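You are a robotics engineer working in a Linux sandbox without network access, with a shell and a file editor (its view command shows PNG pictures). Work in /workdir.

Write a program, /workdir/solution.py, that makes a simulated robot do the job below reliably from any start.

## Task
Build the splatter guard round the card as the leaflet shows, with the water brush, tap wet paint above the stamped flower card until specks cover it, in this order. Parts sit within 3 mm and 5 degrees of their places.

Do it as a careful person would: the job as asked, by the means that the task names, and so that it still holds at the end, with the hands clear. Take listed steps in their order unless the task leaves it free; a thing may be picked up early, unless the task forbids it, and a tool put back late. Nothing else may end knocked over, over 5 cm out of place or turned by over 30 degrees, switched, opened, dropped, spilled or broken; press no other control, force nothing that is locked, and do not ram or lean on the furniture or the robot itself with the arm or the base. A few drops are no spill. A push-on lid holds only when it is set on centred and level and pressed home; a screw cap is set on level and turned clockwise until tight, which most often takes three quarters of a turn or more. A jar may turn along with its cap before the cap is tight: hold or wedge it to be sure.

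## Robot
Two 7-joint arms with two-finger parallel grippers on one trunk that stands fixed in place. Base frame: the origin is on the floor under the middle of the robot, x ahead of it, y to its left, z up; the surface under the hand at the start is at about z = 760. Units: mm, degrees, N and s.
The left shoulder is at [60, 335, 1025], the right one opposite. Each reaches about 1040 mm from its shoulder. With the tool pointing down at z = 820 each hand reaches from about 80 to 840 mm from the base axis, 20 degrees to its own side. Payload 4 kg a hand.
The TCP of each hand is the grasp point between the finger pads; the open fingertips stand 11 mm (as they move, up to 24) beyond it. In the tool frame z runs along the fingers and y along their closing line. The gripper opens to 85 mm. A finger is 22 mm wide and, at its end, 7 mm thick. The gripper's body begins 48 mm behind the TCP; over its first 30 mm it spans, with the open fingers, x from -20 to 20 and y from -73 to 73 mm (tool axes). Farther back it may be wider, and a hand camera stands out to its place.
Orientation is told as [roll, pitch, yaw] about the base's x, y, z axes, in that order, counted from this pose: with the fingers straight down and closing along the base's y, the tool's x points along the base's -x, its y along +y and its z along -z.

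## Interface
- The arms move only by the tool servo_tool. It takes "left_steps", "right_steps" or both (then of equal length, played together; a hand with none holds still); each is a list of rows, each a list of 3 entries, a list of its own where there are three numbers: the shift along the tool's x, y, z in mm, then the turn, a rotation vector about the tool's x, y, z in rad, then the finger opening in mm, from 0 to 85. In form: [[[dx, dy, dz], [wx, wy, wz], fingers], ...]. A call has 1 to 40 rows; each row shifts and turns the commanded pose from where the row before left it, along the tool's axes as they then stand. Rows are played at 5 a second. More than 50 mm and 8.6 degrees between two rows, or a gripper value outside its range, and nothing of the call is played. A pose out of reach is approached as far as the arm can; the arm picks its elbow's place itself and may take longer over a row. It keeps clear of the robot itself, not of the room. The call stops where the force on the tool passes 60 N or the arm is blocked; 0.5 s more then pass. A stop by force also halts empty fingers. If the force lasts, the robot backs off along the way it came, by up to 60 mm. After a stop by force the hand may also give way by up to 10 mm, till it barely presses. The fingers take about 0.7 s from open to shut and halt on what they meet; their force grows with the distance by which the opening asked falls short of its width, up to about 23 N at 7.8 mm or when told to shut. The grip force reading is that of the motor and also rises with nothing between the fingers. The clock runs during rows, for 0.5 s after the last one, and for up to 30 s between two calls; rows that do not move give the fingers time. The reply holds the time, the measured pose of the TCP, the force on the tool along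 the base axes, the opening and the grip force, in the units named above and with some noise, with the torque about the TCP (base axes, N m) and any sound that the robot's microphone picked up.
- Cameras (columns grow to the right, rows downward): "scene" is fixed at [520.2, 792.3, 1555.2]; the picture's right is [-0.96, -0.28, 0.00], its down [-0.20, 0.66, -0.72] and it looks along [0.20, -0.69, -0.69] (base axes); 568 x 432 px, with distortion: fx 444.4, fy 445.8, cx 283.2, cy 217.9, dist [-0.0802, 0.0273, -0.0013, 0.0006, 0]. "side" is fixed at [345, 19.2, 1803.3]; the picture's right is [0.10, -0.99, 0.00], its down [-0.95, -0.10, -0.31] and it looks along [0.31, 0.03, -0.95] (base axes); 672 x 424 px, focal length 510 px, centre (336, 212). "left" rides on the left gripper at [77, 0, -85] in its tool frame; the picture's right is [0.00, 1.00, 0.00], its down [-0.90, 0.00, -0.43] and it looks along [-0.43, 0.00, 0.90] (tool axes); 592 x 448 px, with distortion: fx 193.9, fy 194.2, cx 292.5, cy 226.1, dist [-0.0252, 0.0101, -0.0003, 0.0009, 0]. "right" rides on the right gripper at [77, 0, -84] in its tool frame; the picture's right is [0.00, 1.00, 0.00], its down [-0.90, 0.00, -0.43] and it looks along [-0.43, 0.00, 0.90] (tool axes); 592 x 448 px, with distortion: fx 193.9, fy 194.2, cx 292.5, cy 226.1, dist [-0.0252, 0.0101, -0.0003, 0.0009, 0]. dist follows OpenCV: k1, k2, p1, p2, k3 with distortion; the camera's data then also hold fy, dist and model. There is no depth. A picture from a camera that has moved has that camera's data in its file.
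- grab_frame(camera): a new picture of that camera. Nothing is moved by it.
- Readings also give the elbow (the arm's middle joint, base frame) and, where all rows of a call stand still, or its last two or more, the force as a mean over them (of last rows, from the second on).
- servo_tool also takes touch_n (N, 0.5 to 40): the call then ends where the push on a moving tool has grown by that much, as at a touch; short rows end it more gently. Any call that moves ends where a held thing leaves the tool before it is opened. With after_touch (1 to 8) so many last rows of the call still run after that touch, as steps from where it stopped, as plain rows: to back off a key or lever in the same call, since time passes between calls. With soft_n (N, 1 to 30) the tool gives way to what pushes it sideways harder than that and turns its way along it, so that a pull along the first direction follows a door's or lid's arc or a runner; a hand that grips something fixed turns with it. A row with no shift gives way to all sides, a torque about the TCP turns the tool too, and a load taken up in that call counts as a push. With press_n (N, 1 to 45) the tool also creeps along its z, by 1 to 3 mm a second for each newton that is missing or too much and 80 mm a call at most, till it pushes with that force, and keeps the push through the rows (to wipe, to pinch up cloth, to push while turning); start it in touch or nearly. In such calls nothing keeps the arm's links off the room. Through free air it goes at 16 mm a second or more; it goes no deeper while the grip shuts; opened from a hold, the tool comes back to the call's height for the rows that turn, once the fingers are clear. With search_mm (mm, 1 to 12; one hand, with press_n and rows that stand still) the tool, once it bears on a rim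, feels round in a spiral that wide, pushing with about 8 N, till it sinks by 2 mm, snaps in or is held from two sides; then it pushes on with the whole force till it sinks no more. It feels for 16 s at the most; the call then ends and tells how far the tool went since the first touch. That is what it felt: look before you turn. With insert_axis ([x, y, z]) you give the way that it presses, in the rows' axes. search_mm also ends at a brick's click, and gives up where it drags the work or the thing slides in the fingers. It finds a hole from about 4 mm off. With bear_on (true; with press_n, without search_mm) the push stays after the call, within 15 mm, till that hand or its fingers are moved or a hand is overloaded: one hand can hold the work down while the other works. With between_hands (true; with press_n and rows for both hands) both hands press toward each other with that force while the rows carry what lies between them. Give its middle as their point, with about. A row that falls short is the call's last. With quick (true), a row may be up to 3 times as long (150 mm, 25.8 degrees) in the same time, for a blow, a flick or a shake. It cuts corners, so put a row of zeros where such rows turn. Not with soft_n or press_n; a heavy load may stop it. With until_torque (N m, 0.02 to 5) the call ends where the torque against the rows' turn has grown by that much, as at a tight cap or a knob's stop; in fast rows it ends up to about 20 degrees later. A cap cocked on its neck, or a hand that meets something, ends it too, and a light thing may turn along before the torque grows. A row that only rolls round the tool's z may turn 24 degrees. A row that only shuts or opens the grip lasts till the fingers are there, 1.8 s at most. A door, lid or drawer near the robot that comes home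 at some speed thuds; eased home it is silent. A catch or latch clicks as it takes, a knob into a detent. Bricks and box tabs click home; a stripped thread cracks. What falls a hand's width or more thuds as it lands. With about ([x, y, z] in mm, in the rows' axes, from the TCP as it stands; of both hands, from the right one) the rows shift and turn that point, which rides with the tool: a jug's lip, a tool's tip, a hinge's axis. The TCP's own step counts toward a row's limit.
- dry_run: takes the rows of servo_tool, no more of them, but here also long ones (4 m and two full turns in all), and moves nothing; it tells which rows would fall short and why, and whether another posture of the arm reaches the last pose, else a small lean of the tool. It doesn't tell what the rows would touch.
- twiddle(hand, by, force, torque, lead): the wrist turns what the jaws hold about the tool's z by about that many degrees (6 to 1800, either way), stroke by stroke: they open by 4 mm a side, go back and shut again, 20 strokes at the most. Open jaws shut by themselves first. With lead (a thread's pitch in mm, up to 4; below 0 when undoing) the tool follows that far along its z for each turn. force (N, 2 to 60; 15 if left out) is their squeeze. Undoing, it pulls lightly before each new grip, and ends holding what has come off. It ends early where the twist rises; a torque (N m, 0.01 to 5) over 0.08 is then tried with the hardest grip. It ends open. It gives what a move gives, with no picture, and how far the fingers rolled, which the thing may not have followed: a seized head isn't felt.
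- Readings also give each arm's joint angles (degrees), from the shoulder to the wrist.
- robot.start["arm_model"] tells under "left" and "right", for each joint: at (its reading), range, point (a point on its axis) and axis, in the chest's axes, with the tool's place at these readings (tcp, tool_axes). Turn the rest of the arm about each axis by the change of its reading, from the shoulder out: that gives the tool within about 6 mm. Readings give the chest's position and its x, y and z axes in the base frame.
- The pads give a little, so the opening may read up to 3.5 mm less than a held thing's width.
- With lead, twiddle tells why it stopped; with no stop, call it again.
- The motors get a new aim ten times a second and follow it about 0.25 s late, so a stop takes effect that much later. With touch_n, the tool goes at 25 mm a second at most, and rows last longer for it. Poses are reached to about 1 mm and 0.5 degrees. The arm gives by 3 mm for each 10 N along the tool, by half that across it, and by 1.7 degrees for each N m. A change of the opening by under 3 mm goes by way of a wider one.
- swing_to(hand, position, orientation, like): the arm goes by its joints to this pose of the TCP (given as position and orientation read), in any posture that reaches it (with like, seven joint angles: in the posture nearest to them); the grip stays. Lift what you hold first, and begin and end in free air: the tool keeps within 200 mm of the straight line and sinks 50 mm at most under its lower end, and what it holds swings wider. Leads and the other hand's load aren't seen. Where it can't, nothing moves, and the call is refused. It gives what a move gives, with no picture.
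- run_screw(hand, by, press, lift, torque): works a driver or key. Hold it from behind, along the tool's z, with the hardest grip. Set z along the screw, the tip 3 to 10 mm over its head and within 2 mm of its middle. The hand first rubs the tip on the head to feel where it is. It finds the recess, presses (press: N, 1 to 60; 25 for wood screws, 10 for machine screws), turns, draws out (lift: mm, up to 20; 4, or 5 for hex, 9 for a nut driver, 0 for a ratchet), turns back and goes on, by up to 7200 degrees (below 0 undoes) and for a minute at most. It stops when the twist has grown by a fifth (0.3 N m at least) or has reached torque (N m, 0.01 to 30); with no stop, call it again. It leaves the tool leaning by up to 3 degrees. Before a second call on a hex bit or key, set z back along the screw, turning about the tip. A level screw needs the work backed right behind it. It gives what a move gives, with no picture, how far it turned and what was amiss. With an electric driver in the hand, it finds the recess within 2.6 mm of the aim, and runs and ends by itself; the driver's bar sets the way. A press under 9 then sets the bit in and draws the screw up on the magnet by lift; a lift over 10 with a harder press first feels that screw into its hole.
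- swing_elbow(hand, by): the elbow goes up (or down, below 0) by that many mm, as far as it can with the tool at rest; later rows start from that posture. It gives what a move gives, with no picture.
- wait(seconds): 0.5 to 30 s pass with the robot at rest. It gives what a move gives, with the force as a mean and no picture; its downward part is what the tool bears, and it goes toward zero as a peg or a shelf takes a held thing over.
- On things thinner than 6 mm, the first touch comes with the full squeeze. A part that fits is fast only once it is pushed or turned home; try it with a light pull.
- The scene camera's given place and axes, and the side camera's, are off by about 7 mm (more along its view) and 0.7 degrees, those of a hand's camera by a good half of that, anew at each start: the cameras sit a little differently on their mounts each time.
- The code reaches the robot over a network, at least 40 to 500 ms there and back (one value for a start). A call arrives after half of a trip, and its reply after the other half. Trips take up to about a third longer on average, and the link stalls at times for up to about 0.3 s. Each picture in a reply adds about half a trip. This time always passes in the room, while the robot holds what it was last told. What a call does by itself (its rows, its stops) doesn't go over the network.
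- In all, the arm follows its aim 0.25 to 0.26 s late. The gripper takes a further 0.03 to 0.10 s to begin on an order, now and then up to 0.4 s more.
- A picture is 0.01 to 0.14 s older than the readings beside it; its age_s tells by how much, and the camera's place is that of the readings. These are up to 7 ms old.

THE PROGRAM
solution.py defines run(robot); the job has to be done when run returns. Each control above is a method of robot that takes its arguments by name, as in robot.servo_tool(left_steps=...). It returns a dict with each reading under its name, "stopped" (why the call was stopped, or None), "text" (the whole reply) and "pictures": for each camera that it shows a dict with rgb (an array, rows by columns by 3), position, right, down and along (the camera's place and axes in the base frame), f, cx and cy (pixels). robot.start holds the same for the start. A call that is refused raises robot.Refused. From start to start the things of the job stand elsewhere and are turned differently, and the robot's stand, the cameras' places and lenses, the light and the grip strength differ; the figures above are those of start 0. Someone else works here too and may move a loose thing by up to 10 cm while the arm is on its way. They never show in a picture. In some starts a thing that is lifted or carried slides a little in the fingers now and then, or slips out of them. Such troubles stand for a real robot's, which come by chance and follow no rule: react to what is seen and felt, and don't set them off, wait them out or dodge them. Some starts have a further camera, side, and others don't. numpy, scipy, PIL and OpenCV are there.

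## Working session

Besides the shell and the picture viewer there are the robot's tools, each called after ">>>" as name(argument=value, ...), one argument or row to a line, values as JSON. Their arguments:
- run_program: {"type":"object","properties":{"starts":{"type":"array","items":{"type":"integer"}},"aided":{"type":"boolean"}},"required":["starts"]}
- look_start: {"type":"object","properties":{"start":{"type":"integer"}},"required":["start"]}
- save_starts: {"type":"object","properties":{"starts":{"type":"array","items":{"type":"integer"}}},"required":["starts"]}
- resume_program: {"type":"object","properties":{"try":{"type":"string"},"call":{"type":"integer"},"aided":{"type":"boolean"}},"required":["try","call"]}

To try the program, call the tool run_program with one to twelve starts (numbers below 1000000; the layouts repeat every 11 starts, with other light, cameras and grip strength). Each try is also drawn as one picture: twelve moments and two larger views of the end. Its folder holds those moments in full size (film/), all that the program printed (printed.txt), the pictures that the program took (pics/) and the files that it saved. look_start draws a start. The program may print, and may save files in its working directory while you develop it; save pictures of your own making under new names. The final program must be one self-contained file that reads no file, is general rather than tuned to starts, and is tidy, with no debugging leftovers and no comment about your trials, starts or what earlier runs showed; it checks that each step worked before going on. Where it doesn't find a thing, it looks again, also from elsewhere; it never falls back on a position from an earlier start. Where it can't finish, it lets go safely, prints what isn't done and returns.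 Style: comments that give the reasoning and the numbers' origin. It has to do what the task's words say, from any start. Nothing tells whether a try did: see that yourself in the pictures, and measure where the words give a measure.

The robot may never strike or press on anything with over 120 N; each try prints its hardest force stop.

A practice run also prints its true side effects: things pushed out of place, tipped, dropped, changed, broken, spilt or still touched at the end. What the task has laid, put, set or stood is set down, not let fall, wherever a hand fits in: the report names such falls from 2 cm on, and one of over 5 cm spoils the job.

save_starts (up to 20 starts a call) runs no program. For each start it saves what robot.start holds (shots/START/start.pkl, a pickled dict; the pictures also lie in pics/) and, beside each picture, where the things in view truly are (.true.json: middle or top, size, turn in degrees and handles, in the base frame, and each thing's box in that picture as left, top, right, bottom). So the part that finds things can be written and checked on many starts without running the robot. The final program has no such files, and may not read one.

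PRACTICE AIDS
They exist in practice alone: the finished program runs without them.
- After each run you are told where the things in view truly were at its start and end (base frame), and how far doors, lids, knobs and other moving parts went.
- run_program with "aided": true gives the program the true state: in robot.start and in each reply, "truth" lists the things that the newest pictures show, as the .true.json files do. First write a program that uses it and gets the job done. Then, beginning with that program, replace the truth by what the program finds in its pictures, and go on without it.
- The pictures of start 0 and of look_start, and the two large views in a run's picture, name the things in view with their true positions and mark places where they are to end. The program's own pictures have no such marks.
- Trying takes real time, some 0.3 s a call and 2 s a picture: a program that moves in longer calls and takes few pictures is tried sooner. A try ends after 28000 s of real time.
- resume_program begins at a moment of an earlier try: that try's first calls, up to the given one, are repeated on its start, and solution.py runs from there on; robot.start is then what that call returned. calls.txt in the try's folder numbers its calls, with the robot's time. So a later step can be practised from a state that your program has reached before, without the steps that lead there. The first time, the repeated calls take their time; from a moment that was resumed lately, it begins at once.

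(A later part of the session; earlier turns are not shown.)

```bash
cd /workdir; cat src/50_arms.py src/55_grasps.py
```

```text
# ---------------------------------------------------------------- moving the arms

HOLD = None                 # in a list of waypoints: a row that stands still
REST = [HOLD, HOLD]         # lets the arm come to rest, so that its reading fits the next picture
OTHER = {"left": "right", "right": "left"}
UPPER_ARM, FOREARM = 421.0, 314.0       # from the arm model
USUAL_POSTURE = [-25, 11, 0, 103, 0, 56, 0]     # elbow up, wrist bent down, the rolling joints mid-range


def middle_twist(hand, T):
    """The twist that has the last joint mid-range: the forearm's heading, elbow a little outward."""
    return heading(T[:3, 3] - WRIST * T[:3, 2] - SHOULDER[hand]) + (-20 if hand == "left" else 20)


def unwound(hand, T, last_joint=0.0):
    """The pose's twist, give or take whole turns, that goes best with this angle of the last joint."""
    near = middle_twist(hand, T) + (-last_joint if hand == "left" else last_joint)
    return near + wrap(lean_and_twist(T)[1] - near)


def strain(hand, T):
    """How awkward a tool pose is for the arm: about 0 if easy, over 1 near a joint's end."""
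    wrist = T[:3, 3] - WRIST * T[:3, 2] - SHOULDER[hand]
    d = np.linalg.norm(wrist)
    if not 270 < d < 728 or wrist[0] < 60:
        return 100.0
    along = (UPPER_ARM ** 2 - FOREARM ** 2 + d ** 2) / (2 * d)
    w = wrist / d
    up = unit(Z - w * w[2])
    swing = np.radians([-50, -25, 0, 25, 50])[:, None]
    elbow = along * w + np.sqrt(UPPER_ARM ** 2 - along ** 2) * (np.cos(swing) * up + np.sin(swing) * np.cross(w, up))
    bend = np.degrees(np.arccos(np.clip(unit(wrist - elbow) @ T[:3, 2], -1, 1))).min()     # joint 6 ends at 117
    twist = abs(wrap(lean_and_twist(T)[1] - middle_twist(hand, T)))                           # joint 7 at 175
    ends = np.array([(d - 620) / 95, (400 - d) / 105, (bend - 70) / 40, (twist - 50) / 105])
    return float(np.maximum(ends, 0).max() ** 3)


class Arms:
    """Turns lists of waypoints into servo rows. A waypoint is a pose, a finger opening or HOLD."""

    def __init__(self, robot):
        self.robot, self.last = robot, robot.start
        self.eyes = {hand: Eye() for hand in OTHER}
        self.order = {hand: min(85.0, self.opening(hand)) for hand in OTHER}
        self.aim, self.twist = {}, {}
        for hand in OTHER:
            self.resync(hand)

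    def measured(self, hand):
        axes = Rotation.from_euler("xyz", self.last[hand + "_orientation"], degrees=True).as_matrix()
        return pose(self.last[hand + "_position"], axes @ np.diag([-1.0, 1.0, -1.0]))

    def opening(self, hand):
        return max(float(self.last[hand + "_gripper_width"]), 0.0)

    def force(self, hand):
        return np.array(self.last[hand + "_force"], float)

    def path(self, hand, way, step=45.0, swing=8.0):
        """Pose, twist and opening along the waypoints, at most `step` mm and `swing` degrees apart."""
        path = [(self.aim[hand], self.twist[hand], self.order[hand])]
        for goal in way:
            T, twist, opening = path[-1]
            if np.ndim(goal) == 0:
                path.append((T, twist, opening if goal is HOLD else float(goal)))
                continue
            (lean, now), (new_lean, new) = lean_and_twist(T), lean_and_twist(goal)
            now = twist + wrap(now - twist)
            by = wrap(new - now) if abs(wrap(new - now)) < 12 else unwound(hand, goal) - now
            n = int(np.ceil(max(apart(T, goal)[0] / step, np.hypot(np.linalg.norm(new_lean - lean), by) / swing, 1)))
            while True:
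                shares = np.arange(1, n + 1) / n
                poses = [leaning(T[:3, 3] + f * (goal - T)[:3, 3], lean + f * (new_lean - lean), now + f * by) for f in shares]
                if max(apart(a, b)[1] for a, b in zip([T] + poses, poses)) <= swing + 0.3:
                    break
                n += 1
            path += [(U, now + f * by, opening) for U, f in zip(poses, shares)]
        return path

    @staticmethod
    def rows(path):
        steps = [as_nudge(inv(a[0]) @ b[0]) for a, b in zip(path, path[1:])]
        return [[s[:3].tolist(), np.radians(s[3:]).tolist(), end[2]] for s, end in zip(steps, path[1:])]

    def go_both(self, ways, step=45.0, swing=8.0, **options):
        """Play the hands' waypoints together; returns why they were stopped, or None."""
        plans = {}
        for hand, way in ways.items():
            path = self.path(hand, way, step, swing)
            plans[hand] = self.rows(path)
            self.aim[hand], self.twist[hand], self.order[hand] = path[-1]
        count = max(map(len, plans.values()))
        for hand, rows in plans.items():
            rows += [[[0, 0, 0], [0, 0, 0], self.order[hand]]] * (count - len(rows))
        for first in range(0, count, 40):
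            self.last = self.robot.servo_tool(**{h + "_steps": rows[first:first + 40] for h, rows in plans.items()}, **options)
            if self.last["stopped"]:
                break
        if self.last["stopped"] or "out of reach" in self.last["text"]:
            for hand in plans:
                self.resync(hand)
        elif not options:
            # Each move ends some 0.7 mm off at random, and the sum of the rows drifts: follow the mean.
            for hand in plans:
                if len(ways[hand]) > 1 and ways[hand][-1] is HOLD and np.linalg.norm(self.force(hand)) < 2.5:
                    self.aim[hand] = self.aim[hand] @ nudge(0.35 * as_nudge(inv(self.aim[hand]) @ self.measured(hand)))
        return self.last["stopped"]

    def go(self, hand, *way, **options):
        return self.go_both({hand: way}, **options)

    def resync(self, hand):
        """Count the next steps from where the tool is, not from where it was sent."""
        self.aim[hand] = self.measured(hand)
        self.twist[hand] = unwound(hand, self.aim[hand], self.last[hand + "_joint angles"][6])

    def step(self, hand, by, *after, **options):
        return self.go(hand, shift(*by) @ self.aim[hand], *after, **options)

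    def touch(self, hand, by, newtons, speed=6.0):
        """Move until something pushes back; a stop comes 0.25 s late, so the speed sets the overshoot."""
        start = self.aim[hand]
        stopped = self.step(hand, by, step=speed / 5, touch_n=newtons)
        if stopped:     # the robot leaves its aim on the line, as far along as the tool got
            self.aim[hand] = shift(*(unit(by) * (unit(by) @ (self.measured(hand) - start)[:3, 3]))) @ start
        return stopped is not None

    def raise_elbow(self, hand):
        with contextlib.suppress(self.robot.Refused):
            self.last = self.robot.swing_elbow(hand=hand, by=150)
            self.resync(hand)

    def untangle(self, hand):
        if np.abs(np.subtract(self.last[hand + "_joint angles"], USUAL_POSTURE))[:6].max() > 45:
            with contextlib.suppress(self.robot.Refused):
                self.last = self.robot.swing_to(hand=hand, position=list(self.last[hand + "_position"]),
                                                orientation=list(self.last[hand + "_orientation"]), like=USUAL_POSTURE)
                self.resync(hand)

    def look(self, hand):
        data = self.robot.grab_frame(camera=hand)["pictures"][hand]
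        hands = [(self.measured(hand), finger_boxes(self.opening(hand))),
                 (self.measured(OTHER[hand]), hand_boxes(self.opening(OTHER[hand]), 4))]
        return Picture(data, self.eyes[hand], self.opening(hand), hands, self.measured(hand) @ CAMERA)


def viewing(target, distance, tilt=0.0, toward=0.0, twist=0.0):
    """The tool pose with this lean and twist whose camera looks at the target from that far."""
    T = tool((0, 0, 0), tilt, toward, twist)
    return shift(*(target - apply(T @ CAMERA, [0, 0, distance]))) @ T


def gap(T, boxes, points):
    """The least distance from the points to boxes that stand at pose T; below 0 where one is inside."""
    local = apply(inv(T), points)
    local = local[((local > boxes[:, 0].min(0) - 40) & (local < boxes[:, 1].max(0) + 40)).all(1)].astype(np.float32)
    least = 40.0
    for low, high in boxes.astype(np.float32):
        out = np.maximum(low - local, local - high)
        out = out[(out[:, 0] < least) & (out[:, 1] < least) & (out[:, 2] < least)]
        if len(out):
            least = min(least, (np.linalg.norm(np.maximum(out, 0), axis=1) + np.minimum(out.max(1), 0)).min())
    return float(least)


def lowest(T, boxes):
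    return float((T[2, 3] + np.minimum(boxes[:, 0] * T[2, :3], boxes[:, 1] * T[2, :3]).sum(1)).min())


# ---------------------------------------------------------------- ways to hold each part

# T is the tool's pose in the thing's frame. It is `plain` turned by a twin: a
# turn that leaves the thing looking the same. `plain` is how the hand sits
# once the thing's frame has been renamed by that turn.
Grasp = collections.namedtuple("Grasp", "T width opening cost plain final")


def grasps(twins, holds, upset=0.0):
    """All variants of the holds (place, along, closing, width, cost, may it set the part in)."""
    plains = [(jaws(place, along, side * closing), *rest) for place, along, closing, *rest in holds for side in (1, -1)]
    return [Grasp(twin @ T, width, min(width + 16, 85), cost + upset * (twin[2, 2] < 0), T, final)
            for T, width, cost, final in plains for twin in twins]


def slant(degrees, toward=X):
    return np.sin(np.radians(degrees)) * toward - np.cos(np.radians(degrees)) * Z


def tips_at(place, along, width):
    return np.array(place, float) - fingertip(width) * along


def post_holds():
    for tilt, height in itertools.product((0, 20, 32, 45, 60, 75, 90, 110, 135), (12, -3, -18)):
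        along, cost = slant(tilt), abs(tilt - 32) / 90 + (12 - height) / 80
        if tilt <= 60:
            yield tips_at(height * Z + 19 * along, along, 28), along, Y, 28, cost, True
        if tilt >= 45:      # for a post that lies: the pads end 4 above the face that it lies on
            depth = (10 - 11 * abs(along[2])) / along[0]
            yield tips_at(height * Z + depth * along, along, 28), along, Y, 28, cost + 0.3, tilt <= 60
    for tilt in (0, 25, 45, 60):
        # By the pin, with a corner of the pads: that leaves the body free for the other hand.
        corner = np.array([-11 * np.cos(np.radians(2 * tilt)), 0, 32])
        yield tips_at(corner + 11 * slant(tilt + 90), slant(tilt), 8), slant(tilt), Y, 8, 0.8 + tilt / 200, False


def panel_holds(width, places, short):
    half = width / 2
    for x, tilt, depth in itertools.product(places, (-45, -30, -15, 0, 15, 25, 35, 45), (26, 18)):
        # By the faces, with the lowest corner of the pads that far under the top edge.
        tips = (x, 0, half - depth + 11 * abs(np.sin(np.radians(tilt))))
        cost = abs(tilt) / 150 + abs(x) / 300 + (26 - depth) / 30
        yield tips_at(tips, slant(tilt), 3), slant(tilt), Y, 3, cost, not short
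    for x, face in itertools.product(places, (Y, -Y)):
        # By the long edges: with the very tips from the table, or well within the pads.
        yield tips_at((x, 0, 0), face, width), face, Z, width, 1.0, False
        yield tips_at(x * X + 12 * face, face, width), face, Z, width, abs(x) / 200, short and x == 0


def brace_holds():
    for x, tilt in itertools.product((-70, -38, 0, 38, 70), (-45, -30, -15, 0, 15, 30, 45)):
        corner, cost = 11 * abs(np.sin(np.radians(tilt))), abs(tilt) / 60 + abs(x) / 200
        yield tips_at((x, 0, corner - 3.5), slant(tilt), 24), slant(tilt), Y, 24, cost, False
        along = turn(X, -90)[:3, :3] @ slant(tilt)
        yield tips_at((x, corner - 10, 0), along, 10), along, Z, 10, cost, False
    # Only a slanted hand reaches the pins. It holds the brace level across two opposite edges.
    across = unit([0, -24, 10])
    for x, tilt in ((0, 0), (0, 30), (0, -30), (-25, 35), (25, -35)):
        along = turn(X, -22.6)[:3, :3] @ slant(tilt)
        yield tips_at(x * X + 15 * along, along, 26), along, across, 26, abs(tilt) / 150 + abs(x) / 100, True


def round_holds(places, width, depth):
    for x, tilt in itertools.product(places, (-40, -20, 0, 20, 40)):
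        tips = (x, 0, 11 * abs(np.sin(np.radians(tilt))) - depth)
        yield tips_at(tips, slant(tilt), width), slant(tilt), Y, width, abs(tilt) / 80 + abs(x) / 200, x == 0


FLIPS = [np.eye(4), turn(X, 180), turn(Y, 180), turn(Z, 180)]
ROLLS = [turn(X, a) for a in range(0, 360, 20)]
GRASPS = {
    POST: grasps([turn(Z, a) for a in range(0, 360, 90)], post_holds()),
    SHORT: grasps(FLIPS, panel_holds(59, (-50, 0, 50), True), upset=0.6),
    LONG: grasps(FLIPS[:1], panel_holds(73, (-40, 10, 40, 70), False)),
    BRACE: grasps(FLIPS, brace_holds(), upset=2.5),
    ROD: grasps(ROLLS, round_holds((-35, 0, 35, 70), 10, 10)),
    # For tapping, the brush lies along the fingers like a pen.
    BRUSH: grasps(ROLLS, [*round_holds((-25, 52), 13, 4.5), (tips_at((0, 0, 0), X, 13), X, Y, 13, 0, True)]),
}
```

```bash
cd /workdir; cat src/60_bench.py
```

```text
# ---------------------------------------------------------------- handling things

class Thing:
    """A shape at pose T: in the base frame, or in the tool frame of the hand that holds it."""

    def __init__(self, shape, T):
        self.shape, self.T = shape, T
        self.hand = self.grasp = None
        self.lost = False       # then T is only where it was last
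        self.failures = 0


@functools.lru_cache(maxsize=None)
def hand_skin(opening):
    return skin(hand_boxes(opening, 2), 11.0)


def first(items):
    return items[0]


def cheapest(costs, n):
    return sorted((c for c in costs if c[0] < 50), key=first)[:n]


def meeting(spot, clearance, left, right):
    """Cost and pose of a thing at which the two hands can both have their grasp on it."""
    if any(gap(a.T @ shift(z=-back), hand_boxes(a.width + 16, 3), apply(b.T, hand_skin(b.width))) < clearance
           for back in (0, 35) for a, b in ((left, right), (right, left))):
        return np.inf, None
    # The hands point at each other across the robot's middle, and both a little ahead or down.
    own = jaws((0, 0, 0), left.T[:3, 2] + right.T[:3, 2] + 0.01 * left.T[:3, 0], right.T[:3, 2] - left.T[:3, 2])
    best = np.inf, None
    for pitch, roll, ahead in itertools.product((0, 30, 60), (-25, 0, 25), (0, 70)):
        H = shift(*spot) @ shift(ahead) @ turn(X, roll) @ jaws((0, 0, 0), slant(pitch), Y) @ inv(own)
        cost = strain("left", H @ left.T) + strain("right", H @ right.T) + ahead / 700
        cost += sum(10 * max((H @ g.T)[2, 2] + 0.2, 0) for g in (left, right))     # no hand from below
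        best = min(best, (cost, H), key=first)
    return best


class Bench(Arms):
    """The arms among the things on the table."""

    def __init__(self, robot):
        super().__init__(robot)
        self.things = []
        self.home = self.board = None       # home: the rail's pose at the start
        self.light = 11.4       # 1.6 short of the brush's width gives about 5 N

    def add(self, shape, T):
        self.things.append(Thing(shape, T))
        return self.things[-1]

    def where(self, thing):
        return self.measured(thing.hand) @ thing.T if thing.hand else thing.T

    def load(self, hand):
        return next((thing for thing in self.things if thing.hand == hand), None)

    def floor(self, place):
        if self.board and np.abs(apply(inv(self.board.T), place)[:2]).max() < 115:
            return BOARD_TOP
        x, y, _ = apply(inv(self.home), place)
        return MAT if x > -304 and y > -234 else TABLE

    def screens(self, *but):
        """What may hide a thing from a camera."""
        return [(self.where(t), t.shape.cores) for t in self.things
                if t not in but and not t.lost and t.shape not in (LEAFLET, CARD)]

    # ------------------------------------------------------------ keeping clear

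    def obstacles(self, hand, *but, other_hand=True):
        clouds = [apply(self.where(t), t.shape.skin) for t in self.things
                  if t not in but and not t.lost and t.shape is not CARD and (t.hand is None or t.hand != hand and other_hand)]
        if other_hand:
            clouds.append(apply(self.aim[OTHER[hand]], hand_skin(round(self.opening(OTHER[hand])))))
        return np.vstack(clouds)

    def room(self, T, opening, points, load=None):
        bodies = [(T, hand_boxes(round(opening)))] + ([(T @ load.T, load.shape.boxes)] if load else [])
        return min(min(gap(U, boxes, points), lowest(U, boxes) - self.floor(U[:3, 3])) for U, boxes in bodies)

    def route(self, hand, goal):
        """The lowest way to the goal that stays 15 clear of everything, or as clear as its ends are."""
        start, points, load = self.aim[hand], self.obstacles(hand), self.load(hand)
        opening = self.opening(hand) if load else self.order[hand]
        ends = [(T[:3, 3], self.room(T, opening, points, load)) for T in (start, goal)]
        best = -np.inf, None
        for up, back in ((None, 0), (0, 0), (30, 0), (60, 0), (30, 80), (100, 0), (100, 80), (60, 160), (150, 0), (150, 160)):
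            way = [goal]
            if up is not None:
                top, near = max(start[2, 3], goal[2, 3]) + up, max(start[0, 3], goal[0, 3]) - back
                way = [shift(min(near - T[0, 3], 0), 0, top - T[2, 3]) @ T for T in (start, goal)] + way
            spare = np.inf
            for T, _, _ in self.path(hand, way, 25, 8)[1:]:
                need = min([15] + [room - 1 + 0.1 * np.linalg.norm(T[:3, 3] - at) for at, room in ends])
                spare = min(spare, self.room(T, opening, points, load) - need, 3 - min(strain(hand, T), 10))
                if spare <= best[0]:
                    break
            best = max(best, (spare, way), key=first)
            if spare >= 0:
                break
        log("  tight route", hand, best[0]) if best[0] < 0 else None
        if best[0] < -12:
            raise Trouble(f"the {hand} hand has no clear way")
        return best[1]

    def move(self, hand, *way, **options):
        """A move that nothing should stop."""
        stopped = self.go(hand, *way, **options)
        self.check_holds()
        if stopped:
            raise Trouble(f"the {hand} hand was stopped: {stopped}")

    def check_holds(self):
        for hand in OTHER:
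            thing = self.load(hand)
            if thing and (self.opening(hand) < max(thing.grasp.width - 6, 0.7) or self.last[hand + "_finger_force"] < 1.2):
                thing.T, thing.hand, thing.lost = self.where(thing), None, True
                raise Trouble(f"the {thing.shape.name} left the {hand} hand")

    def travel(self, hand, goal, opening=None):
        """The arm picks its own elbow, which can wander down to the table or run a joint to its end."""
        for remedy in (None, self.raise_elbow, self.park):
            if remedy:
                remedy(hand)
            self.move(hand, *self.route(hand, goal), *([] if opening is None else [opening]), *REST)
            if max(apart(goal, self.measured(hand))) < 6:
                if self.last[hand + "_elbow"][2] < TABLE + 280:
                    self.raise_elbow(hand)
                return
        raise Trouble(f"the {hand} arm does not reach")

    def standpoint(self, hand, poses, opening, clearance):
        """The first of the poses that is clear and easy for the arm, else the easiest clear one, else None."""
        points, load = self.obstacles(hand), self.load(hand)
        for T in sorted(poses, key=lambda T: max(strain(hand, T), 0.6)):
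            if strain(hand, T) < 1.3 and self.room(T, opening, points, load) > clearance:
                return T
        return None

    def park(self, hand):
        """To free air on the hand's own side, where the arm can swing back to its usual posture."""
        spot = tool((450, 480 * np.sign(SHOULDER[hand][1]), 1000), 10, 0, np.clip(self.twist[hand], -60, 60))
        self.move(hand, *self.route(hand, spot), HOLD)
        self.untangle(hand)

    def make_way(self, hand):
        if self.aim[hand][1, 3] * np.sign(SHOULDER[hand][1]) < 400:
            self.park(hand)

    def settle(self, hand, goal, tolerance=0.7):
        """Each move ends a little off, so repeat it until the fingers stand evenly round the goal."""
        for _ in range(4):
            off = np.abs(apply(inv(goal), self.measured(hand)[:3, 3]))
            if off[1] < tolerance and off.max() < 2 * tolerance:
                break
            self.move(hand, goal, *REST)

    # ------------------------------------------------------------ choosing grasps

    def fitness(self, hand, T, grasp, points, lift):
        """The cost of standing at T with this grasp, coming in along the fingers and going up; inf if it can't."""
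        if T[2, 2] > 0.05:
            return np.inf
        height = min(lowest(T, hand_boxes(w)) for w in (grasp.width, grasp.opening)) - self.floor(apply(T, 15 * Z))
        cost = max(strain(hand, T), strain(hand, shift(z=lift) @ T)) if height > 0.5 else np.inf
        if cost > 1.3:
            return np.inf
        boxes = hand_boxes(grasp.opening, 3)
        room = min(gap(T @ shift(z=-back), boxes, points) for back in (0, 25, 55))
        return cost + max(8 - room, 0) / 5 + max(5 - height, 0) / 5 if room > 1 else np.inf

    def pick_cost(self, hand, thing, grasp, points):
        """Where other things stand close, the fingers go in less wide open."""
        best = np.inf, grasp
        for play, extra in ((7, 0.8), (11, 0.3), (16, 0)):
            grasp = grasp._replace(opening=min(grasp.width + play, 85))
            cost = self.fitness(hand, thing.T @ grasp.T, grasp, points, 60) + grasp.cost + extra
            if cost >= best[0]:
                break
            best = cost, grasp
        return best

    def meeting(self, taker, grasp, held, clearance=6):
        """Things change hands low over the free table in front of the mat."""
        return meeting((500.0, self.home[1, 3] - 170, 900.0), clearance, **{taker: grasp, OTHER[taker]: held})

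    def plan(self, thing, ends, last):
        """The cheapest chain of (hand, grasp) that leaves the thing in the hand `last`.

        `ends` gives the cost of each grasp for what is to be done next.
        """
        every, other = GRASPS[thing.shape], OTHER[last]
        starts = {hand: [] for hand in OTHER}
        if thing.hand:
            starts[thing.hand] = [(0.0, thing.grasp._replace(T=inv(thing.T), plain=inv(thing.T)))]
        else:
            points = self.obstacles(last, thing, other_hand=False)
            points = points[points[:, 2] > min(self.floor(thing.T[:3, 3]), lowest(thing.T, thing.shape.boxes) + 1) + 0.5]
            starts = {hand: cheapest([self.pick_cost(hand, thing, g, points) for g in every], 150) for hand in OTHER}
        plains = {id(g.plain): g for g in every + [g for _, g in starts[last] if thing.hand]}
        final = {key: ends(g) for key, g in plains.items()}
        finals = cheapest([(final[id(g.plain)] + g.cost, g) for g in every], 48)
        best = min([(cost + final[id(g.plain)], [g]) for cost, g in starts[last]] + [(12.0, [])], key=first)

        def hand_over(best, chains):
            for cost, chain in sorted([(a + b + 1.5, [*chain, end]) for a, chain in chains for b, end in finals], key=first):
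                if cost < best[0]:
                    best = min(best, (cost + self.meeting(last, chain[-1], chain[-2])[0], chain), key=first)
            return best

        best = hand_over(best, [(cost, [g]) for cost, g in starts[other]])
        for cost, g in starts[last][:4] if best[0] > 6 else []:
            best = hand_over(best, cheapest([(cost + 1.5 + m.cost + self.meeting(other, m, g)[0], [g, m]) for m in every], 8))
        if not best[1]:
            raise Trouble(f"no hand can get at the {thing.shape.name}")
        log("plan", thing.shape.name, best[0], [(brief(g.T), g.opening) for g in best[1]])
        chain = [g._replace(plain=g.T) for g in best[1][:-1]] + best[1][-1:]      # only the last grasp renames
        return list(zip((last, other, last)[-len(chain):], chain))[bool(thing.hand):]

    # ------------------------------------------------------------ measuring things again

    def refit(self, thing, pictures, freedom, others, axes=None):
        """Fit the thing where it is thought to be, and from other poses, which count if clearly better."""
        screens, known = self.screens(thing), self.where(thing)
        T, score = fit(thing.shape, known, pictures, freedom, (3, 1.5, 1), screens, axes)
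        rivals = [fit(thing.shape, U, pictures, 3 * np.array(freedom), (5, 3, 1.5, 1), screens, axes) for U in others]
        log("  refit", thing.shape.name, as_nudge(inv(known) @ T), score, "rival", [(as_nudge(inv(known) @ U), round(q, 2)) for U, q in [max(rivals, key=lambda r: r[1])]])
        return max([(T, score), *[(U, rival) for U, rival in rivals if rival > score + 0.08]], key=lambda result: result[1])

    def confirm(self, thing, pictures):
        """Measure a thing that lies still, or learn that someone has moved it."""
        # Moved along its length, it would still fit by its long edges.
        length = thing.shape.boxes[:, 1, 0].max()
        moved = [thing.T @ shift(x) for x in 8 * np.arange(-length // 8, length // 8 + 1)]
        T, score = self.refit(thing, pictures, (2, 2, 0.2, 0.1, 0.1, 2), moved)
        if score < 0.45:
            thing.lost = True
            raise Trouble(f"the {thing.shape.name} is not where it was")
        thing.T = T

    def inspect(self, thing, pictures):
        """Measure a held thing: it can slide over the pads and pivot between them."""
        hand = self.measured(thing.hand)
        # Held by two edges, it can also rock; the pads' faces keep anything else square.
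        rocks = thing.grasp.width > 50 or thing.grasp.width == 26
        for wide in (1, 2):
            steps = np.arange(-wide, wide + 1)
            slid = [hand @ nudge((7 * x, 0, 7 * z, 0, 7 * a, 0)) @ thing.T
                    for x, z, a in itertools.product(steps, steps, range(-wide ** 2, wide ** 2 + 1))]
            T, score = self.refit(thing, pictures, (1, 0.1, 1, 1 if rocks else 0.1, 1, 0.1), slid, hand[:3, :3])
            if score > 0.45:
                break
        if score < 0.3:
            raise Trouble(f"the {thing.shape.name} can't be made out in the {thing.hand} hand")
        # The fingers hide most of a post, so it is known better from where it stood.
        if thing.shape is not POST or max(apart(T, self.where(thing))) > 1.2:
            thing.T = inv(hand) @ T

    # ------------------------------------------------------------ taking hold and letting go

    def pinch(self, hand):
        """Hold the brush with about 5.5 N: much more pumps water from its barrel, less lets it creep out.

        The left hand sets this by feel. The right one, which holds the stiff head, need not.
        """
        for _ in range(4):
            self.move(hand, 15, self.light - 0.5 * (hand == "right"), *REST)
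            excess = self.last[hand + "_finger_force"] - 5.5
            log("  pinch", hand, self.light, excess + 5.5, self.opening(hand))
            if abs(excess) < 1 or excess < -4.3 or hand == "right":
                break
            self.light = float(np.clip(self.light + excess / 5, 10.6, 11.8))
        return excess > -4.3

    def grip(self, hand, thing, grasp, *parting):
        """Close the fingers, which stand round the thing, and open those of the hand that had it."""
        giver, T = thing.hand, self.where(thing) @ grasp.T
        self.settle(hand, T)
        stood = self.measured(hand)
        if thing.shape is BRUSH:
            self.move(hand, 19)     # by steps, as the pads' impact also pumps
            held = self.pinch(hand)
        else:
            self.move(hand, 0, 0)
            held = max(grasp.width - 4.5, 0.7) < self.opening(hand) < grasp.width + 3
        if not held:
            thing.lost = giver is None
            raise Trouble(f"the fingers missed the {thing.shape.name}")
        # The pads centre and square the thing; along them it stays as it stood.
        thing.T = nudge(as_nudge(inv(stood) @ T) * [1, 0, 1, 0, 1, 0]) @ inv(grasp.plain)
        thing.hand, thing.grasp = hand, grasp
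        if giver:
            self.move(giver, *parting, min(self.opening(giver) + 16, 85), HOLD)

    def take(self, hand, thing, grasp):
        """Come in along the fingers and grip a thing that lies still or is held out by the other hand."""
        giver = thing.hand
        self.travel(hand, self.where(thing) @ grasp.T @ shift(z=-55), grasp.opening)
        expected = self.where(thing)
        if giver:
            self.inspect(thing, [self.look(hand), self.look(giver)])
        else:
            self.confirm(thing, [self.look(hand)])
        if max(apart(expected, self.where(thing))) > 8:
            raise Trouble(f"the {thing.shape.name} has shifted, so the grasp is to be chosen anew")
        T = self.where(thing) @ grasp.T
        self.move(hand, T @ shift(z=-40), step=12)
        if self.go(hand, T, *REST, step=5, touch_n=8) and apart(T, self.measured(hand))[0] > 3:
            thing.lost = giver is None
            raise Trouble(f"the fingers met something on their way to the {thing.shape.name}")
        self.grip(hand, thing, grasp)
        if giver:
            self.move(giver, self.aim[giver] @ shift(z=-70), step=15)

    def lift(self, hand):
        """Straight up, until the load is out of any slot or groove."""
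        thing, points = self.load(hand), self.obstacles(hand, other_hand=False)
        free = (up for up in range(20, 80, 10) if gap(shift(z=up) @ self.where(thing), thing.shape.boxes, points) > 4)
        self.move(hand, shift(z=next(free, 80)) @ self.aim[hand], step=6)

    def fetch(self, thing, ends, last="left", lift=True):
        """Get the thing into the hand `last`, by way of the other one if need be."""
        for hand in OTHER:
            if self.last[hand + "_joint angles"][5] < -25:      # a wrist bent upward may come down the wrong way round
                self.park(hand)
        for hand, grasp in self.plan(thing, ends, last):
            if thing.hand:
                held = thing.grasp._replace(T=inv(thing.T))
                H = self.meeting(hand, grasp, held, 2)[1]
                if H is None:
                    raise Trouble(f"the {thing.shape.name} sits badly in the hand")
                self.make_way(hand)
                self.travel(thing.hand, H @ held.T)
                self.take(hand, thing, grasp)
            else:
                self.make_way(OTHER[hand])
                self.take(hand, thing, grasp)
                if lift or hand != last:
                    self.lift(hand)

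    def release(self, hand):
        thing = self.load(hand)
        thing.T, thing.hand = self.where(thing), None
        self.move(hand, min(thing.grasp.width + 16, 85), HOLD, self.aim[hand] @ shift(z=-50), *REST, step=12)

    def set_down(self, hand, T):
        """Lower the load from above the pose T until the table takes it, and let go."""
        thing = self.load(hand)
        self.travel(hand, shift(z=25) @ T @ inv(thing.T))
        with contextlib.suppress(Trouble):
            self.inspect(thing, [self.look(hand)])
        self.move(hand, shift(z=10) @ T @ inv(thing.T), HOLD, step=8)
        self.touch(hand, (0, 0, -12), 2.5)
        self.check_holds()
        self.release(hand)

    # ------------------------------------------------------------ after a mishap

    def back_off(self):
        """Get both hands into free air: an empty one back along its fingers, then a full one straight up."""
        for hand in sorted(OTHER, key=lambda hand: bool(self.load(hand))):
            self.resync(hand)
            with contextlib.suppress(Trouble):
                if self.room(self.aim[hand], self.opening(hand), self.obstacles(hand), self.load(hand)) > 25:
                    continue
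                if self.load(hand):
                    self.lift(hand)
                else:
                    opening = min(max(self.order[hand], self.opening(hand) + 6), 85)
                    self.move(hand, opening, HOLD, self.aim[hand] @ shift(z=-55), step=12)

    def put_aside(self, hand):
        """Set the load down as it hangs, on a free spot near the robot, to be found and taken anew."""
        thing, points = self.load(hand), self.obstacles(hand, other_hand=False)
        self.make_way(OTHER[hand])
        poses = []
        for x, y, tilt, twist in itertools.product((430, 380, 500), range(-300, 301, 100), (0, 30, 60), (0, 90, -90)):
            T = tool((x, y, 0), tilt, twist, twist)
            T[2, 3] = self.floor(T[:3, 3]) - min(lowest(T @ thing.T, thing.shape.boxes), lowest(T, hand_boxes(0)) - 4)
            room = min(gap(T, hand_boxes(85), points), gap(T @ thing.T, thing.shape.boxes, points))
            poses.append((40 - room + 20 * strain(hand, T) + 0.5 * (T @ thing.T)[2, 3], T @ thing.T))
        self.set_down(hand, min(poses, key=first)[1])
        thing.lost = True
```

```bash
cd /workdir; cat src/70_survey.py src/75_build.py
```

```text
# ---------------------------------------------------------------- finding the things

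# Tool poses for calibration, as unlike as the wrist allows: twist, tilt, heading of the tilt, place.
VIEWS = [(150, 0, 0, (0, 0, 230)), (100, 30, 0, (-40, -30, 160)), (70, 30, 90, (0, -40, 220)), (20, 35, 90, (0, -60, 140)),
         (0, 35, -90, (0, 80, 190)), (-50, 30, -30, (-20, 40, 130)), (-90, 25, 0, (30, -20, 200))]
# The share of its edges that must be seen. Plain outlines need more, as the mat's edge and grid are like them.
PROOF = collections.defaultdict(lambda: 0.62, {BOARD: 0.45, CARD: 0.8, BRUSH: 0.75})


def within_reach(hand, T):
    return min((shift(-back) @ T for back in range(0, 200, 20)), key=lambda U: max(strain(hand, U), 0.7))


class Survey(Bench):
    """Finds the things, at the start and whenever one is lost."""

    def __init__(self, robot):
        super().__init__(robot)
        self.rail = self.card = self.palette = self.brush = None
        self.mishaps = 0

    def spot_rail(self):
        """Roughly where the work is: from the hands as they stand, else from further places."""
        for ahead, aside in ((0, 0), (-60, 120), (60, -240)):
            if ahead:
                self.go_both({hand: [shift(ahead, aside) @ self.aim[hand], *REST] for hand in OTHER})
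            pictures = [self.look(hand) for hand in OTHER]
            for picture in pictures:
                picture.eye.balance([picture])
            relief = Relief(pictures, (450, -450), (1050, 650), 4)
            for _, T in relief.candidates(RAIL, shift(z=MAT + 14), range(-45, 46, 3), 3):
                T, score = fit(RAIL, T, pictures, (6, 20, 2, 0.2, 0.2, 3), (16, 10, 5, 3, 2))
                if score > 0.15:
                    return level(*T[:2, 3], MAT + 14, heading(T[:3, 0]))
        raise Trouble("the rail is not to be seen")

    def calibration_round(self):
        """Both hands look at the table from seven sides; returns the pictures once the cameras are known."""
        middles = {"left": apply(self.home, (-230, 80, -17)), "right": apply(self.home, (-230, -280, 3))}
        marks = {"left": apply(self.home, (-190, 80, 0)), "right": apply(self.home, (-190, -130, 0))}
        for aside in (0, 40):
            pictures = {hand: [] for hand in OTHER}
            for twist, tilt, toward, place in VIEWS:
                self.go_both({hand: [within_reach(hand, tool(middles[hand] + place + aside * Y, tilt, toward, side * twist)), *REST]
                              for hand, side in (("left", -1), ("right", 1))})
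                for hand in OTHER:
                    pictures[hand].insert(0, self.look(hand))
            for hand in OTHER:
                self.eyes[hand].balance(pictures[hand])
            results = [calibrate(pictures[hand], marks[hand]) for hand in OTHER]
            log("cal", results)
            if all(count >= 30 and misfit < 0.7 for count, misfit in results):
                return pictures
        raise Trouble("the hand cameras could not be calibrated")

    def look_round(self, place):
        """Pictures of a place from four sides, by the nearer hand unless that one is full."""
        hand = "left" if place[1] > 0 else "right"
        if self.load(hand) and abs(place[1]) < 250:
            hand = OTHER[hand]
        if abs(self.aim[OTHER[hand]][1, 3] - place[1]) < 450:
            self.make_way(OTHER[hand])
        target, pictures = np.array([*place[:2], TABLE + 25]), []
        toward = heading(target - SHOULDER[hand])
        middle = middle_twist(hand, tool(target))
        for twist in middle + np.array([135, 45, -45, -135]) * (1 if self.twist[hand] > middle else -1):
            views = [viewing(target, far, tilt, toward, twist) for far in (230, 280, 330) for tilt in (0, 15, 30, 45)]
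            T = self.standpoint(hand, views, 85, 25)
            if T is not None:
                with contextlib.suppress(Trouble):
                    self.travel(hand, T, None if self.load(hand) else 85)
                    pictures.append(self.look(hand))
        return pictures

    def vacant(self, shape, T):
        """Whether no known thing fills that place."""
        inner = apply(T, 0.7 * shape.skin[::7] + 0.3 * shape.skin.mean(0))
        for thing in self.things:
            local, boxes = apply(inv(self.where(thing)), inner)[:, None], thing.shape.boxes
            if not thing.lost and ((local > boxes[:, 0]) & (local < boxes[:, 1])).all(2).any(1).mean() > 0.2:
                return False
        return True

    def search(self, shape, relief, guesses=(), leniency=0.0):
        """The pose of one more thing of this shape, or None. The guesses are tried first."""
        def best(poses):
            freedom = (4, 4, 4, 6, 6, 6) if shape is POST else (4, 4, 3, 3, 3, 3) if shape in GRASPS else (4, 4, 0.3, 0.1, 0.1, 3)
            fits = [fit(shape, T, relief.pictures, freedom, (6, 4, 2, 1.5, 1), screens) for T in poses]
            return max([(score, T) for T, score in fits if self.vacant(shape, T)], key=first, default=(0, None))

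        screens = self.screens()
        score, T = best(guesses)
        if score < PROOF[shape]:
            floors = (TABLE + 1, BOARD_TOP) if shape in GRASPS else (TABLE,) if shape in (BOARD, JAR) else (MAT,)
            likely = [[T for _, T in relief.candidates(shape, shift(z=floor) @ lying, yaws, 10) if self.vacant(shape, T)]
                      for lying, yaws in RESTS[shape] for floor in floors]
            score, T = best([T for poses in likely for T in poses[:2 if shape is POST else 4]])
        log("search", shape.name, score, "" if T is None else brief(T))
        if score < PROOF[shape] - leniency:
            return None
        if shape is POST:       # its two ends differ only by the tenon and the pin
            T = max((T, T @ turn(X, 180)), key=lambda U: fit(POST_ENDS, U, relief.pictures, [0.3] * 6, (1.5, 1), screens)[1]
                    + 0.3 * (U[2, 2] > 0.95))
        sunk = self.floor(T[:3, 3]) - apply(T, shape.edges[:, :3])[:, 2].min()
        return shift(z=np.clip(sunk, 0, 2)) @ T

    def find(self, shape, near, relief=None, guesses=()):
        """Search the pictures at hand, then look afresh: at the place, then at others round it."""
        T = relief and self.search(shape, relief, guesses)
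        for k, step in enumerate(((0, 0), (-140, 0), (0, -220), (0, 220), (-140, -220), (-140, 220), (-70, -440), (-70, 440), (0, 0))):
            if T is None:
                place = np.clip(near[:2] + step, (380, -600), (self.home[0, 3] - 80, 600))
                pictures = self.look_round(place)
                if len(pictures) > 1:       # a thing that has fallen among others may be partly hidden
                    T = self.search(shape, Relief(pictures, place - 250, place + 250), guesses, 0.07 + 0.01 * k)
        if T is None:
            raise Trouble(f"the {shape.name} is not to be found")
        return T

    def find_again(self, thing):
        if thing.lost:
            thing.T, thing.lost = self.find(thing.shape, thing.T[:3, 3], guesses=[thing.T]), False

    def persist(self, step, *args):
        """Do a step; after a mishap, get clear, find what was lost and do it again."""
        for tries in itertools.count(1):
            for thing in self.things:
                self.find_again(thing)
            try:
                return step(*args)
            except (Trouble, self.robot.Refused) as trouble:
                print(f"Mishap: {trouble}.")
                log("MISHAP", trouble)
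                self.mishaps += 1
                self.back_off()
                if tries == 6 or self.mishaps > 20:
                    raise
            for hand in OTHER:      # a second failure in a row may lie with the way that the thing is held
                if tries % 2 == 0 and self.load(hand):
                    with contextlib.suppress(Trouble):
                        self.put_aside(hand)

    def survey(self):
        def found(shape, relief, guesses=()):
            middle = np.array([relief.xs.mean(), relief.ys.mean()])
            return self.add(shape, self.find(shape, middle, relief, guesses))

        self.home = self.spot_rail()
        leaflet = self.add(LEAFLET, self.home @ BEHIND_RAIL)
        pictures = self.calibration_round()
        corner = self.home[:2, 3]
        mat = Relief(pictures["left"], corner + (-400, -270), corner + (60, 420))
        self.rail, self.card, self.palette, self.brush = (found(shape, mat) for shape in (RAIL, CARD, PALETTE, BRUSH))
        self.home = self.rail.T = level(*self.rail.T[:2, 3], MAT + 14, heading(self.rail.T[:3, 0]))
        leaflet.T = self.home @ BEHIND_RAIL
        beside = Relief(pictures["right"] + self.look_round(corner + (-200, -470)), corner + (-440, -760), corner + (100, -200))
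        self.board = found(BOARD, beside)
        jar = self.search(JAR, beside)
        if jar is not None:
            self.add(JAR, jar)
        for shape in (LONG, LONG, SHORT, ROD, BRACE, POST, POST):
            found(shape, beside, [self.board.T @ slot @ turn(Z, a) for slot in RACK.get(shape, []) for a in (0, 180)])


# ---------------------------------------------------------------- building the guard

# For each place: the part, and how far above its seat it first meets the guard.
STEPS = {"left post": (POST, 10), "right post": (POST, 10), "back": (SHORT, 60), "left side": (LONG, 59),
         "right side": (LONG, 59), "top": (BRACE, 13), "bar": (ROD, 18)}
# The joints take a part within about 1 mm, so misses are tried again on a 1 mm grid.
PECKS = [[(0, 0), (0, 0), (0, 1), (0, -1)], [(0, 0), (-1, 0), (1, 0), (-1, 1), (1, -1), (1, 1), (-1, -1)],
         [(0, 0), (2, 0), (-2, 0), (0, 2), (0, -2)]]


def error(name, T):
    """How far a part at T, in the rail's frame, is off its place: mm and degrees."""
    shape = STEPS[name][0]
    twins = {POST: [turn(Z, a) for a in range(0, 360, 90)], LONG: [FLAT]}.get(shape, FLIPS)
    distance, turned = min((apart(PLACES[name], T @ twin) for twin in twins), key=sum)
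    return distance, 90 - abs(angle(T[:3, 0], Y) - 90) if shape is ROD else turned


class Builder(Survey):
    """The left hand sets the parts in; the right one hands them over and looks on from the side."""

    def __init__(self, robot):
        super().__init__(robot)
        self.placed = {}

    def seat_of(self, name, *offset):
        return self.rail.T @ shift(*offset) @ PLACES[name]

    def offset(self, name, thing, frame=None):
        return apply(inv(self.rail.T if frame is None else frame), self.where(thing)[:3, 3]) - PLACES[name][:3, 3]

    def steady_frame(self):
        """One look gives the rail to 1 mm and half a degree; within that, its first pose counts as much."""
        most = np.array([1, 1, 1, 0.3, 0.3, 0.3])
        return self.rail.T @ nudge(np.clip(as_nudge(inv(self.rail.T) @ self.home) / 2, -most, most))

    def watch(self):
        """Bring the right camera to the guard's right side."""
        target = apply(self.rail.T, (-70, -50, 50))
        views = [viewing(target, far, tilt, toward, toward) for far in (270, 330) for tilt in (70, 55) for toward in (70, 55, 40)]
        T = self.standpoint("right", views, 85, 30)
        if T is not None and max(apart(T, self.aim["right"])) > 10:
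            self.travel("right", T, 85)

    def see_guard(self):
        """Pictures by both hands. The rail lies loose, so its pose is brought up to date by each."""
        self.watch()
        pictures = [self.look(hand) for hand in OTHER]
        firm = {name: thing for name, thing in self.placed.items() if thing.shape not in (LONG, ROD)}
        frame = [(RAIL, np.eye(4))] + [(thing.shape, PLACES[name]) for name, thing in firm.items()]
        screens = self.screens(self.rail, *firm.values())
        for picture in pictures:
            T, score = fit(frame, self.rail.T, [picture], (2, 2, 0.05, 0.02, 0.02, 1), (3, 1.5, 1), screens)
            log("  guard", as_nudge(inv(self.home) @ T), score)
            if score > 0.35:
                break
        else:
            raise Trouble("the guard is not as it was")
        for thing in self.placed.values():
            thing.T = T @ inv(self.rail.T) @ thing.T
        self.rail.T = T
        # Between them the two cameras are off by up to 1 mm; let the right one agree about the guard.
        seen, score = fit(frame, T, pictures[1:], (1, 1, 1, 0.05, 0.05, 0.05), (3, 1.5, 1), screens)
        log("  right sees", as_nudge(inv(T) @ seen)[:3], score)
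        if score > 0.35:
            pictures[1].stated = T @ inv(seen) @ pictures[1].stated
        return pictures

    def enter(self, name, thing):
        """Peck lightly at the joint until the part sinks in: 6 N sideways would slide the whole mat."""
        depth = STEPS[name][1]
        # A side panel passes the rail with no play, so it goes down 2.5 farther out.
        out = 2.5 if thing.shape is LONG else 0
        for pecks in PECKS:
            self.inspect(thing, self.see_guard())
            for x, y in pecks:
                hover = self.seat_of(name, x - out, y, depth + 3) @ inv(thing.T)
                above = self.offset(name, thing)[2] - depth - 3
                if above > 5:       # the first way down, which leads the back panel between the pins
                    hover = shift(z=above * (thing.shape is SHORT)) @ hover
                self.move("left", hover, HOLD, step=6)
                self.touch("left", (0, 0, depth - 7 - self.offset(name, thing)[2]), 6 if thing.shape in (POST, SHORT) else 4)
                self.check_holds()
                log("  peck", x, y, self.offset(name, thing) - [0, 0, depth])
                if self.offset(name, thing)[2] < depth - 3.5:
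                    return
            self.move("left", shift(z=5) @ self.aim["left"], *REST)
        raise Trouble(f"the {thing.shape.name} does not go in")

    def lower(self, name, thing, height):
        self.touch("left", (0, 0, height - self.offset(name, thing)[2]), 5, 12)
        self.check_holds()
        log("  down", self.offset(name, thing))
        if self.offset(name, thing)[2] > max(height, 0) + 3:
            raise Trouble(f"the {thing.shape.name} sticks")

    def line_up(self, name, thing):
        """Correct the part's place just above its seat; a post thereby draws back the loose rail, if it pushed it."""
        frame, height = self.steady_frame(), 0.8
        for _ in range(8):
            log("  lined up", self.offset(name, thing, frame))
            if (np.abs(self.offset(name, thing, frame) - height * Z) < (0.6, 0.6, 1.5)).all():
                break
            self.move("left", frame @ shift(z=height) @ PLACES[name] @ inv(thing.T), *REST, step=3)

    def let_down_back(self, thing):
        """The lower finger is in the back panel's way: open, carry it down on that fingertip, and slide out."""
        T, rail = self.aim["left"], self.rail.T
        tip = (0, -42.5 * np.sign(T[2, 1]), fingertip(85))
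        dipped = rail @ turn(Y, 20) @ inv(rail) @ T
        way = [shift(*(apply(rail, (x, 0, z)) - apply(dipped, tip))) @ dipped for x, z in ((6, 12), (-15, 12), (-60, 40))]
        thing.T, thing.hand = self.seat_of("back"), None
        self.move("left", 68, 76, T @ shift(z=4), 85, HOLD, step=4)
        self.move("left", way[0], HOLD, step=6, swing=3)
        self.move("left", way[1], step=5)
        self.move("left", way[2], *REST)

    def sits(self, name, thing, pictures):
        """Whether the pictures show the part in its place, with a margin on the task's 3 mm and 5 degrees."""
        T, score = fit(thing.shape, self.seat_of(name), pictures, (2, 2, 1, 1, 1, 2), (4, 2, 1.5, 1), self.screens(thing))
        log("  sits", name, as_nudge(inv(self.seat_of(name)) @ T), score, "TRUE", true_error(self, name))
        thing.T, thing.lost = T, score < 0.35
        self.find_again(thing)
        distance, turned = error(name, inv(self.steady_frame()) @ thing.T)
        return distance < 2.2 and turned < 4

    def spare(self, name):
        """The part for a place: the one in hand or already there, else the nearest that gave least trouble."""
        free = [thing for thing in self.things if thing.shape is STEPS[name][0] and thing not in self.placed.values()]
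        return max(free, key=lambda t: (bool(t.hand), np.linalg.norm(self.offset(name, t)) < 40, -t.failures, t.T[1, 3]))

    def set_in(self, name):
        (shape, depth), thing = STEPS[name], self.spare(name)
        thing.failures += 1
        # The hand holds the back panel by its top and bottom edges, and so stops 32 above its seat.
        stop = 32 if shape is SHORT else 0
        goal, points = self.seat_of(name, 0, 0, stop), self.obstacles("left", thing, other_hand=False)
        # A side panel or the rod that has only slid a little is not taken out of its joint.
        in_joint = shape in (LONG, ROD) and not thing.hand and max(error(name, inv(self.rail.T) @ thing.T)) < 6
        self.fetch(thing, lambda g: self.fitness("left", goal @ g.plain, g, points, depth + 20 - stop) if g.final else np.inf,
                   lift=not in_joint)
        if self.offset(name, thing)[2] > 6 or not in_joint:
            self.travel("left", self.seat_of(name, 0, 0, depth + 18) @ inv(thing.T))
            self.enter(name, thing)
            self.lower(name, thing, {SHORT: stop, LONG: 4, ROD: 4}.get(shape, -3))
        if shape in (LONG, ROD):
            self.inspect(thing, self.see_guard())
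        if shape is SHORT:
            self.let_down_back(thing)
        else:
            self.line_up(name, thing)
            self.release("left")
        if not self.sits(name, thing, self.see_guard()):
            raise Trouble(f"the {shape.name} does not sit right")
        self.placed[name] = thing

    def check_guard(self):
        """Look the whole guard over; parts that have been pushed out of place count as not set in."""
        views = [viewing(apply(self.rail.T, (-85, 0, 30)), far, tilt, 0, 0) for far in (260, 290) for tilt in (40, 55)]
        self.watch()
        self.travel("left", min(views, key=lambda T: max(strain("left", T), 0.6)), 85)
        pictures = self.see_guard()
        self.placed = {name: thing for name, thing in self.placed.items() if self.sits(name, thing, pictures)}

    def build(self):
        for _ in range(3):
            for name in STEPS:
                if name not in self.placed:
                    log("=====", name); save(self, name.replace(" ", "_"))
                    self.persist(self.set_in, name)
            self.persist(self.check_guard)
            if len(self.placed) == len(STEPS):
                return
        raise Trouble("the guard's parts do not stay in their places")
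```

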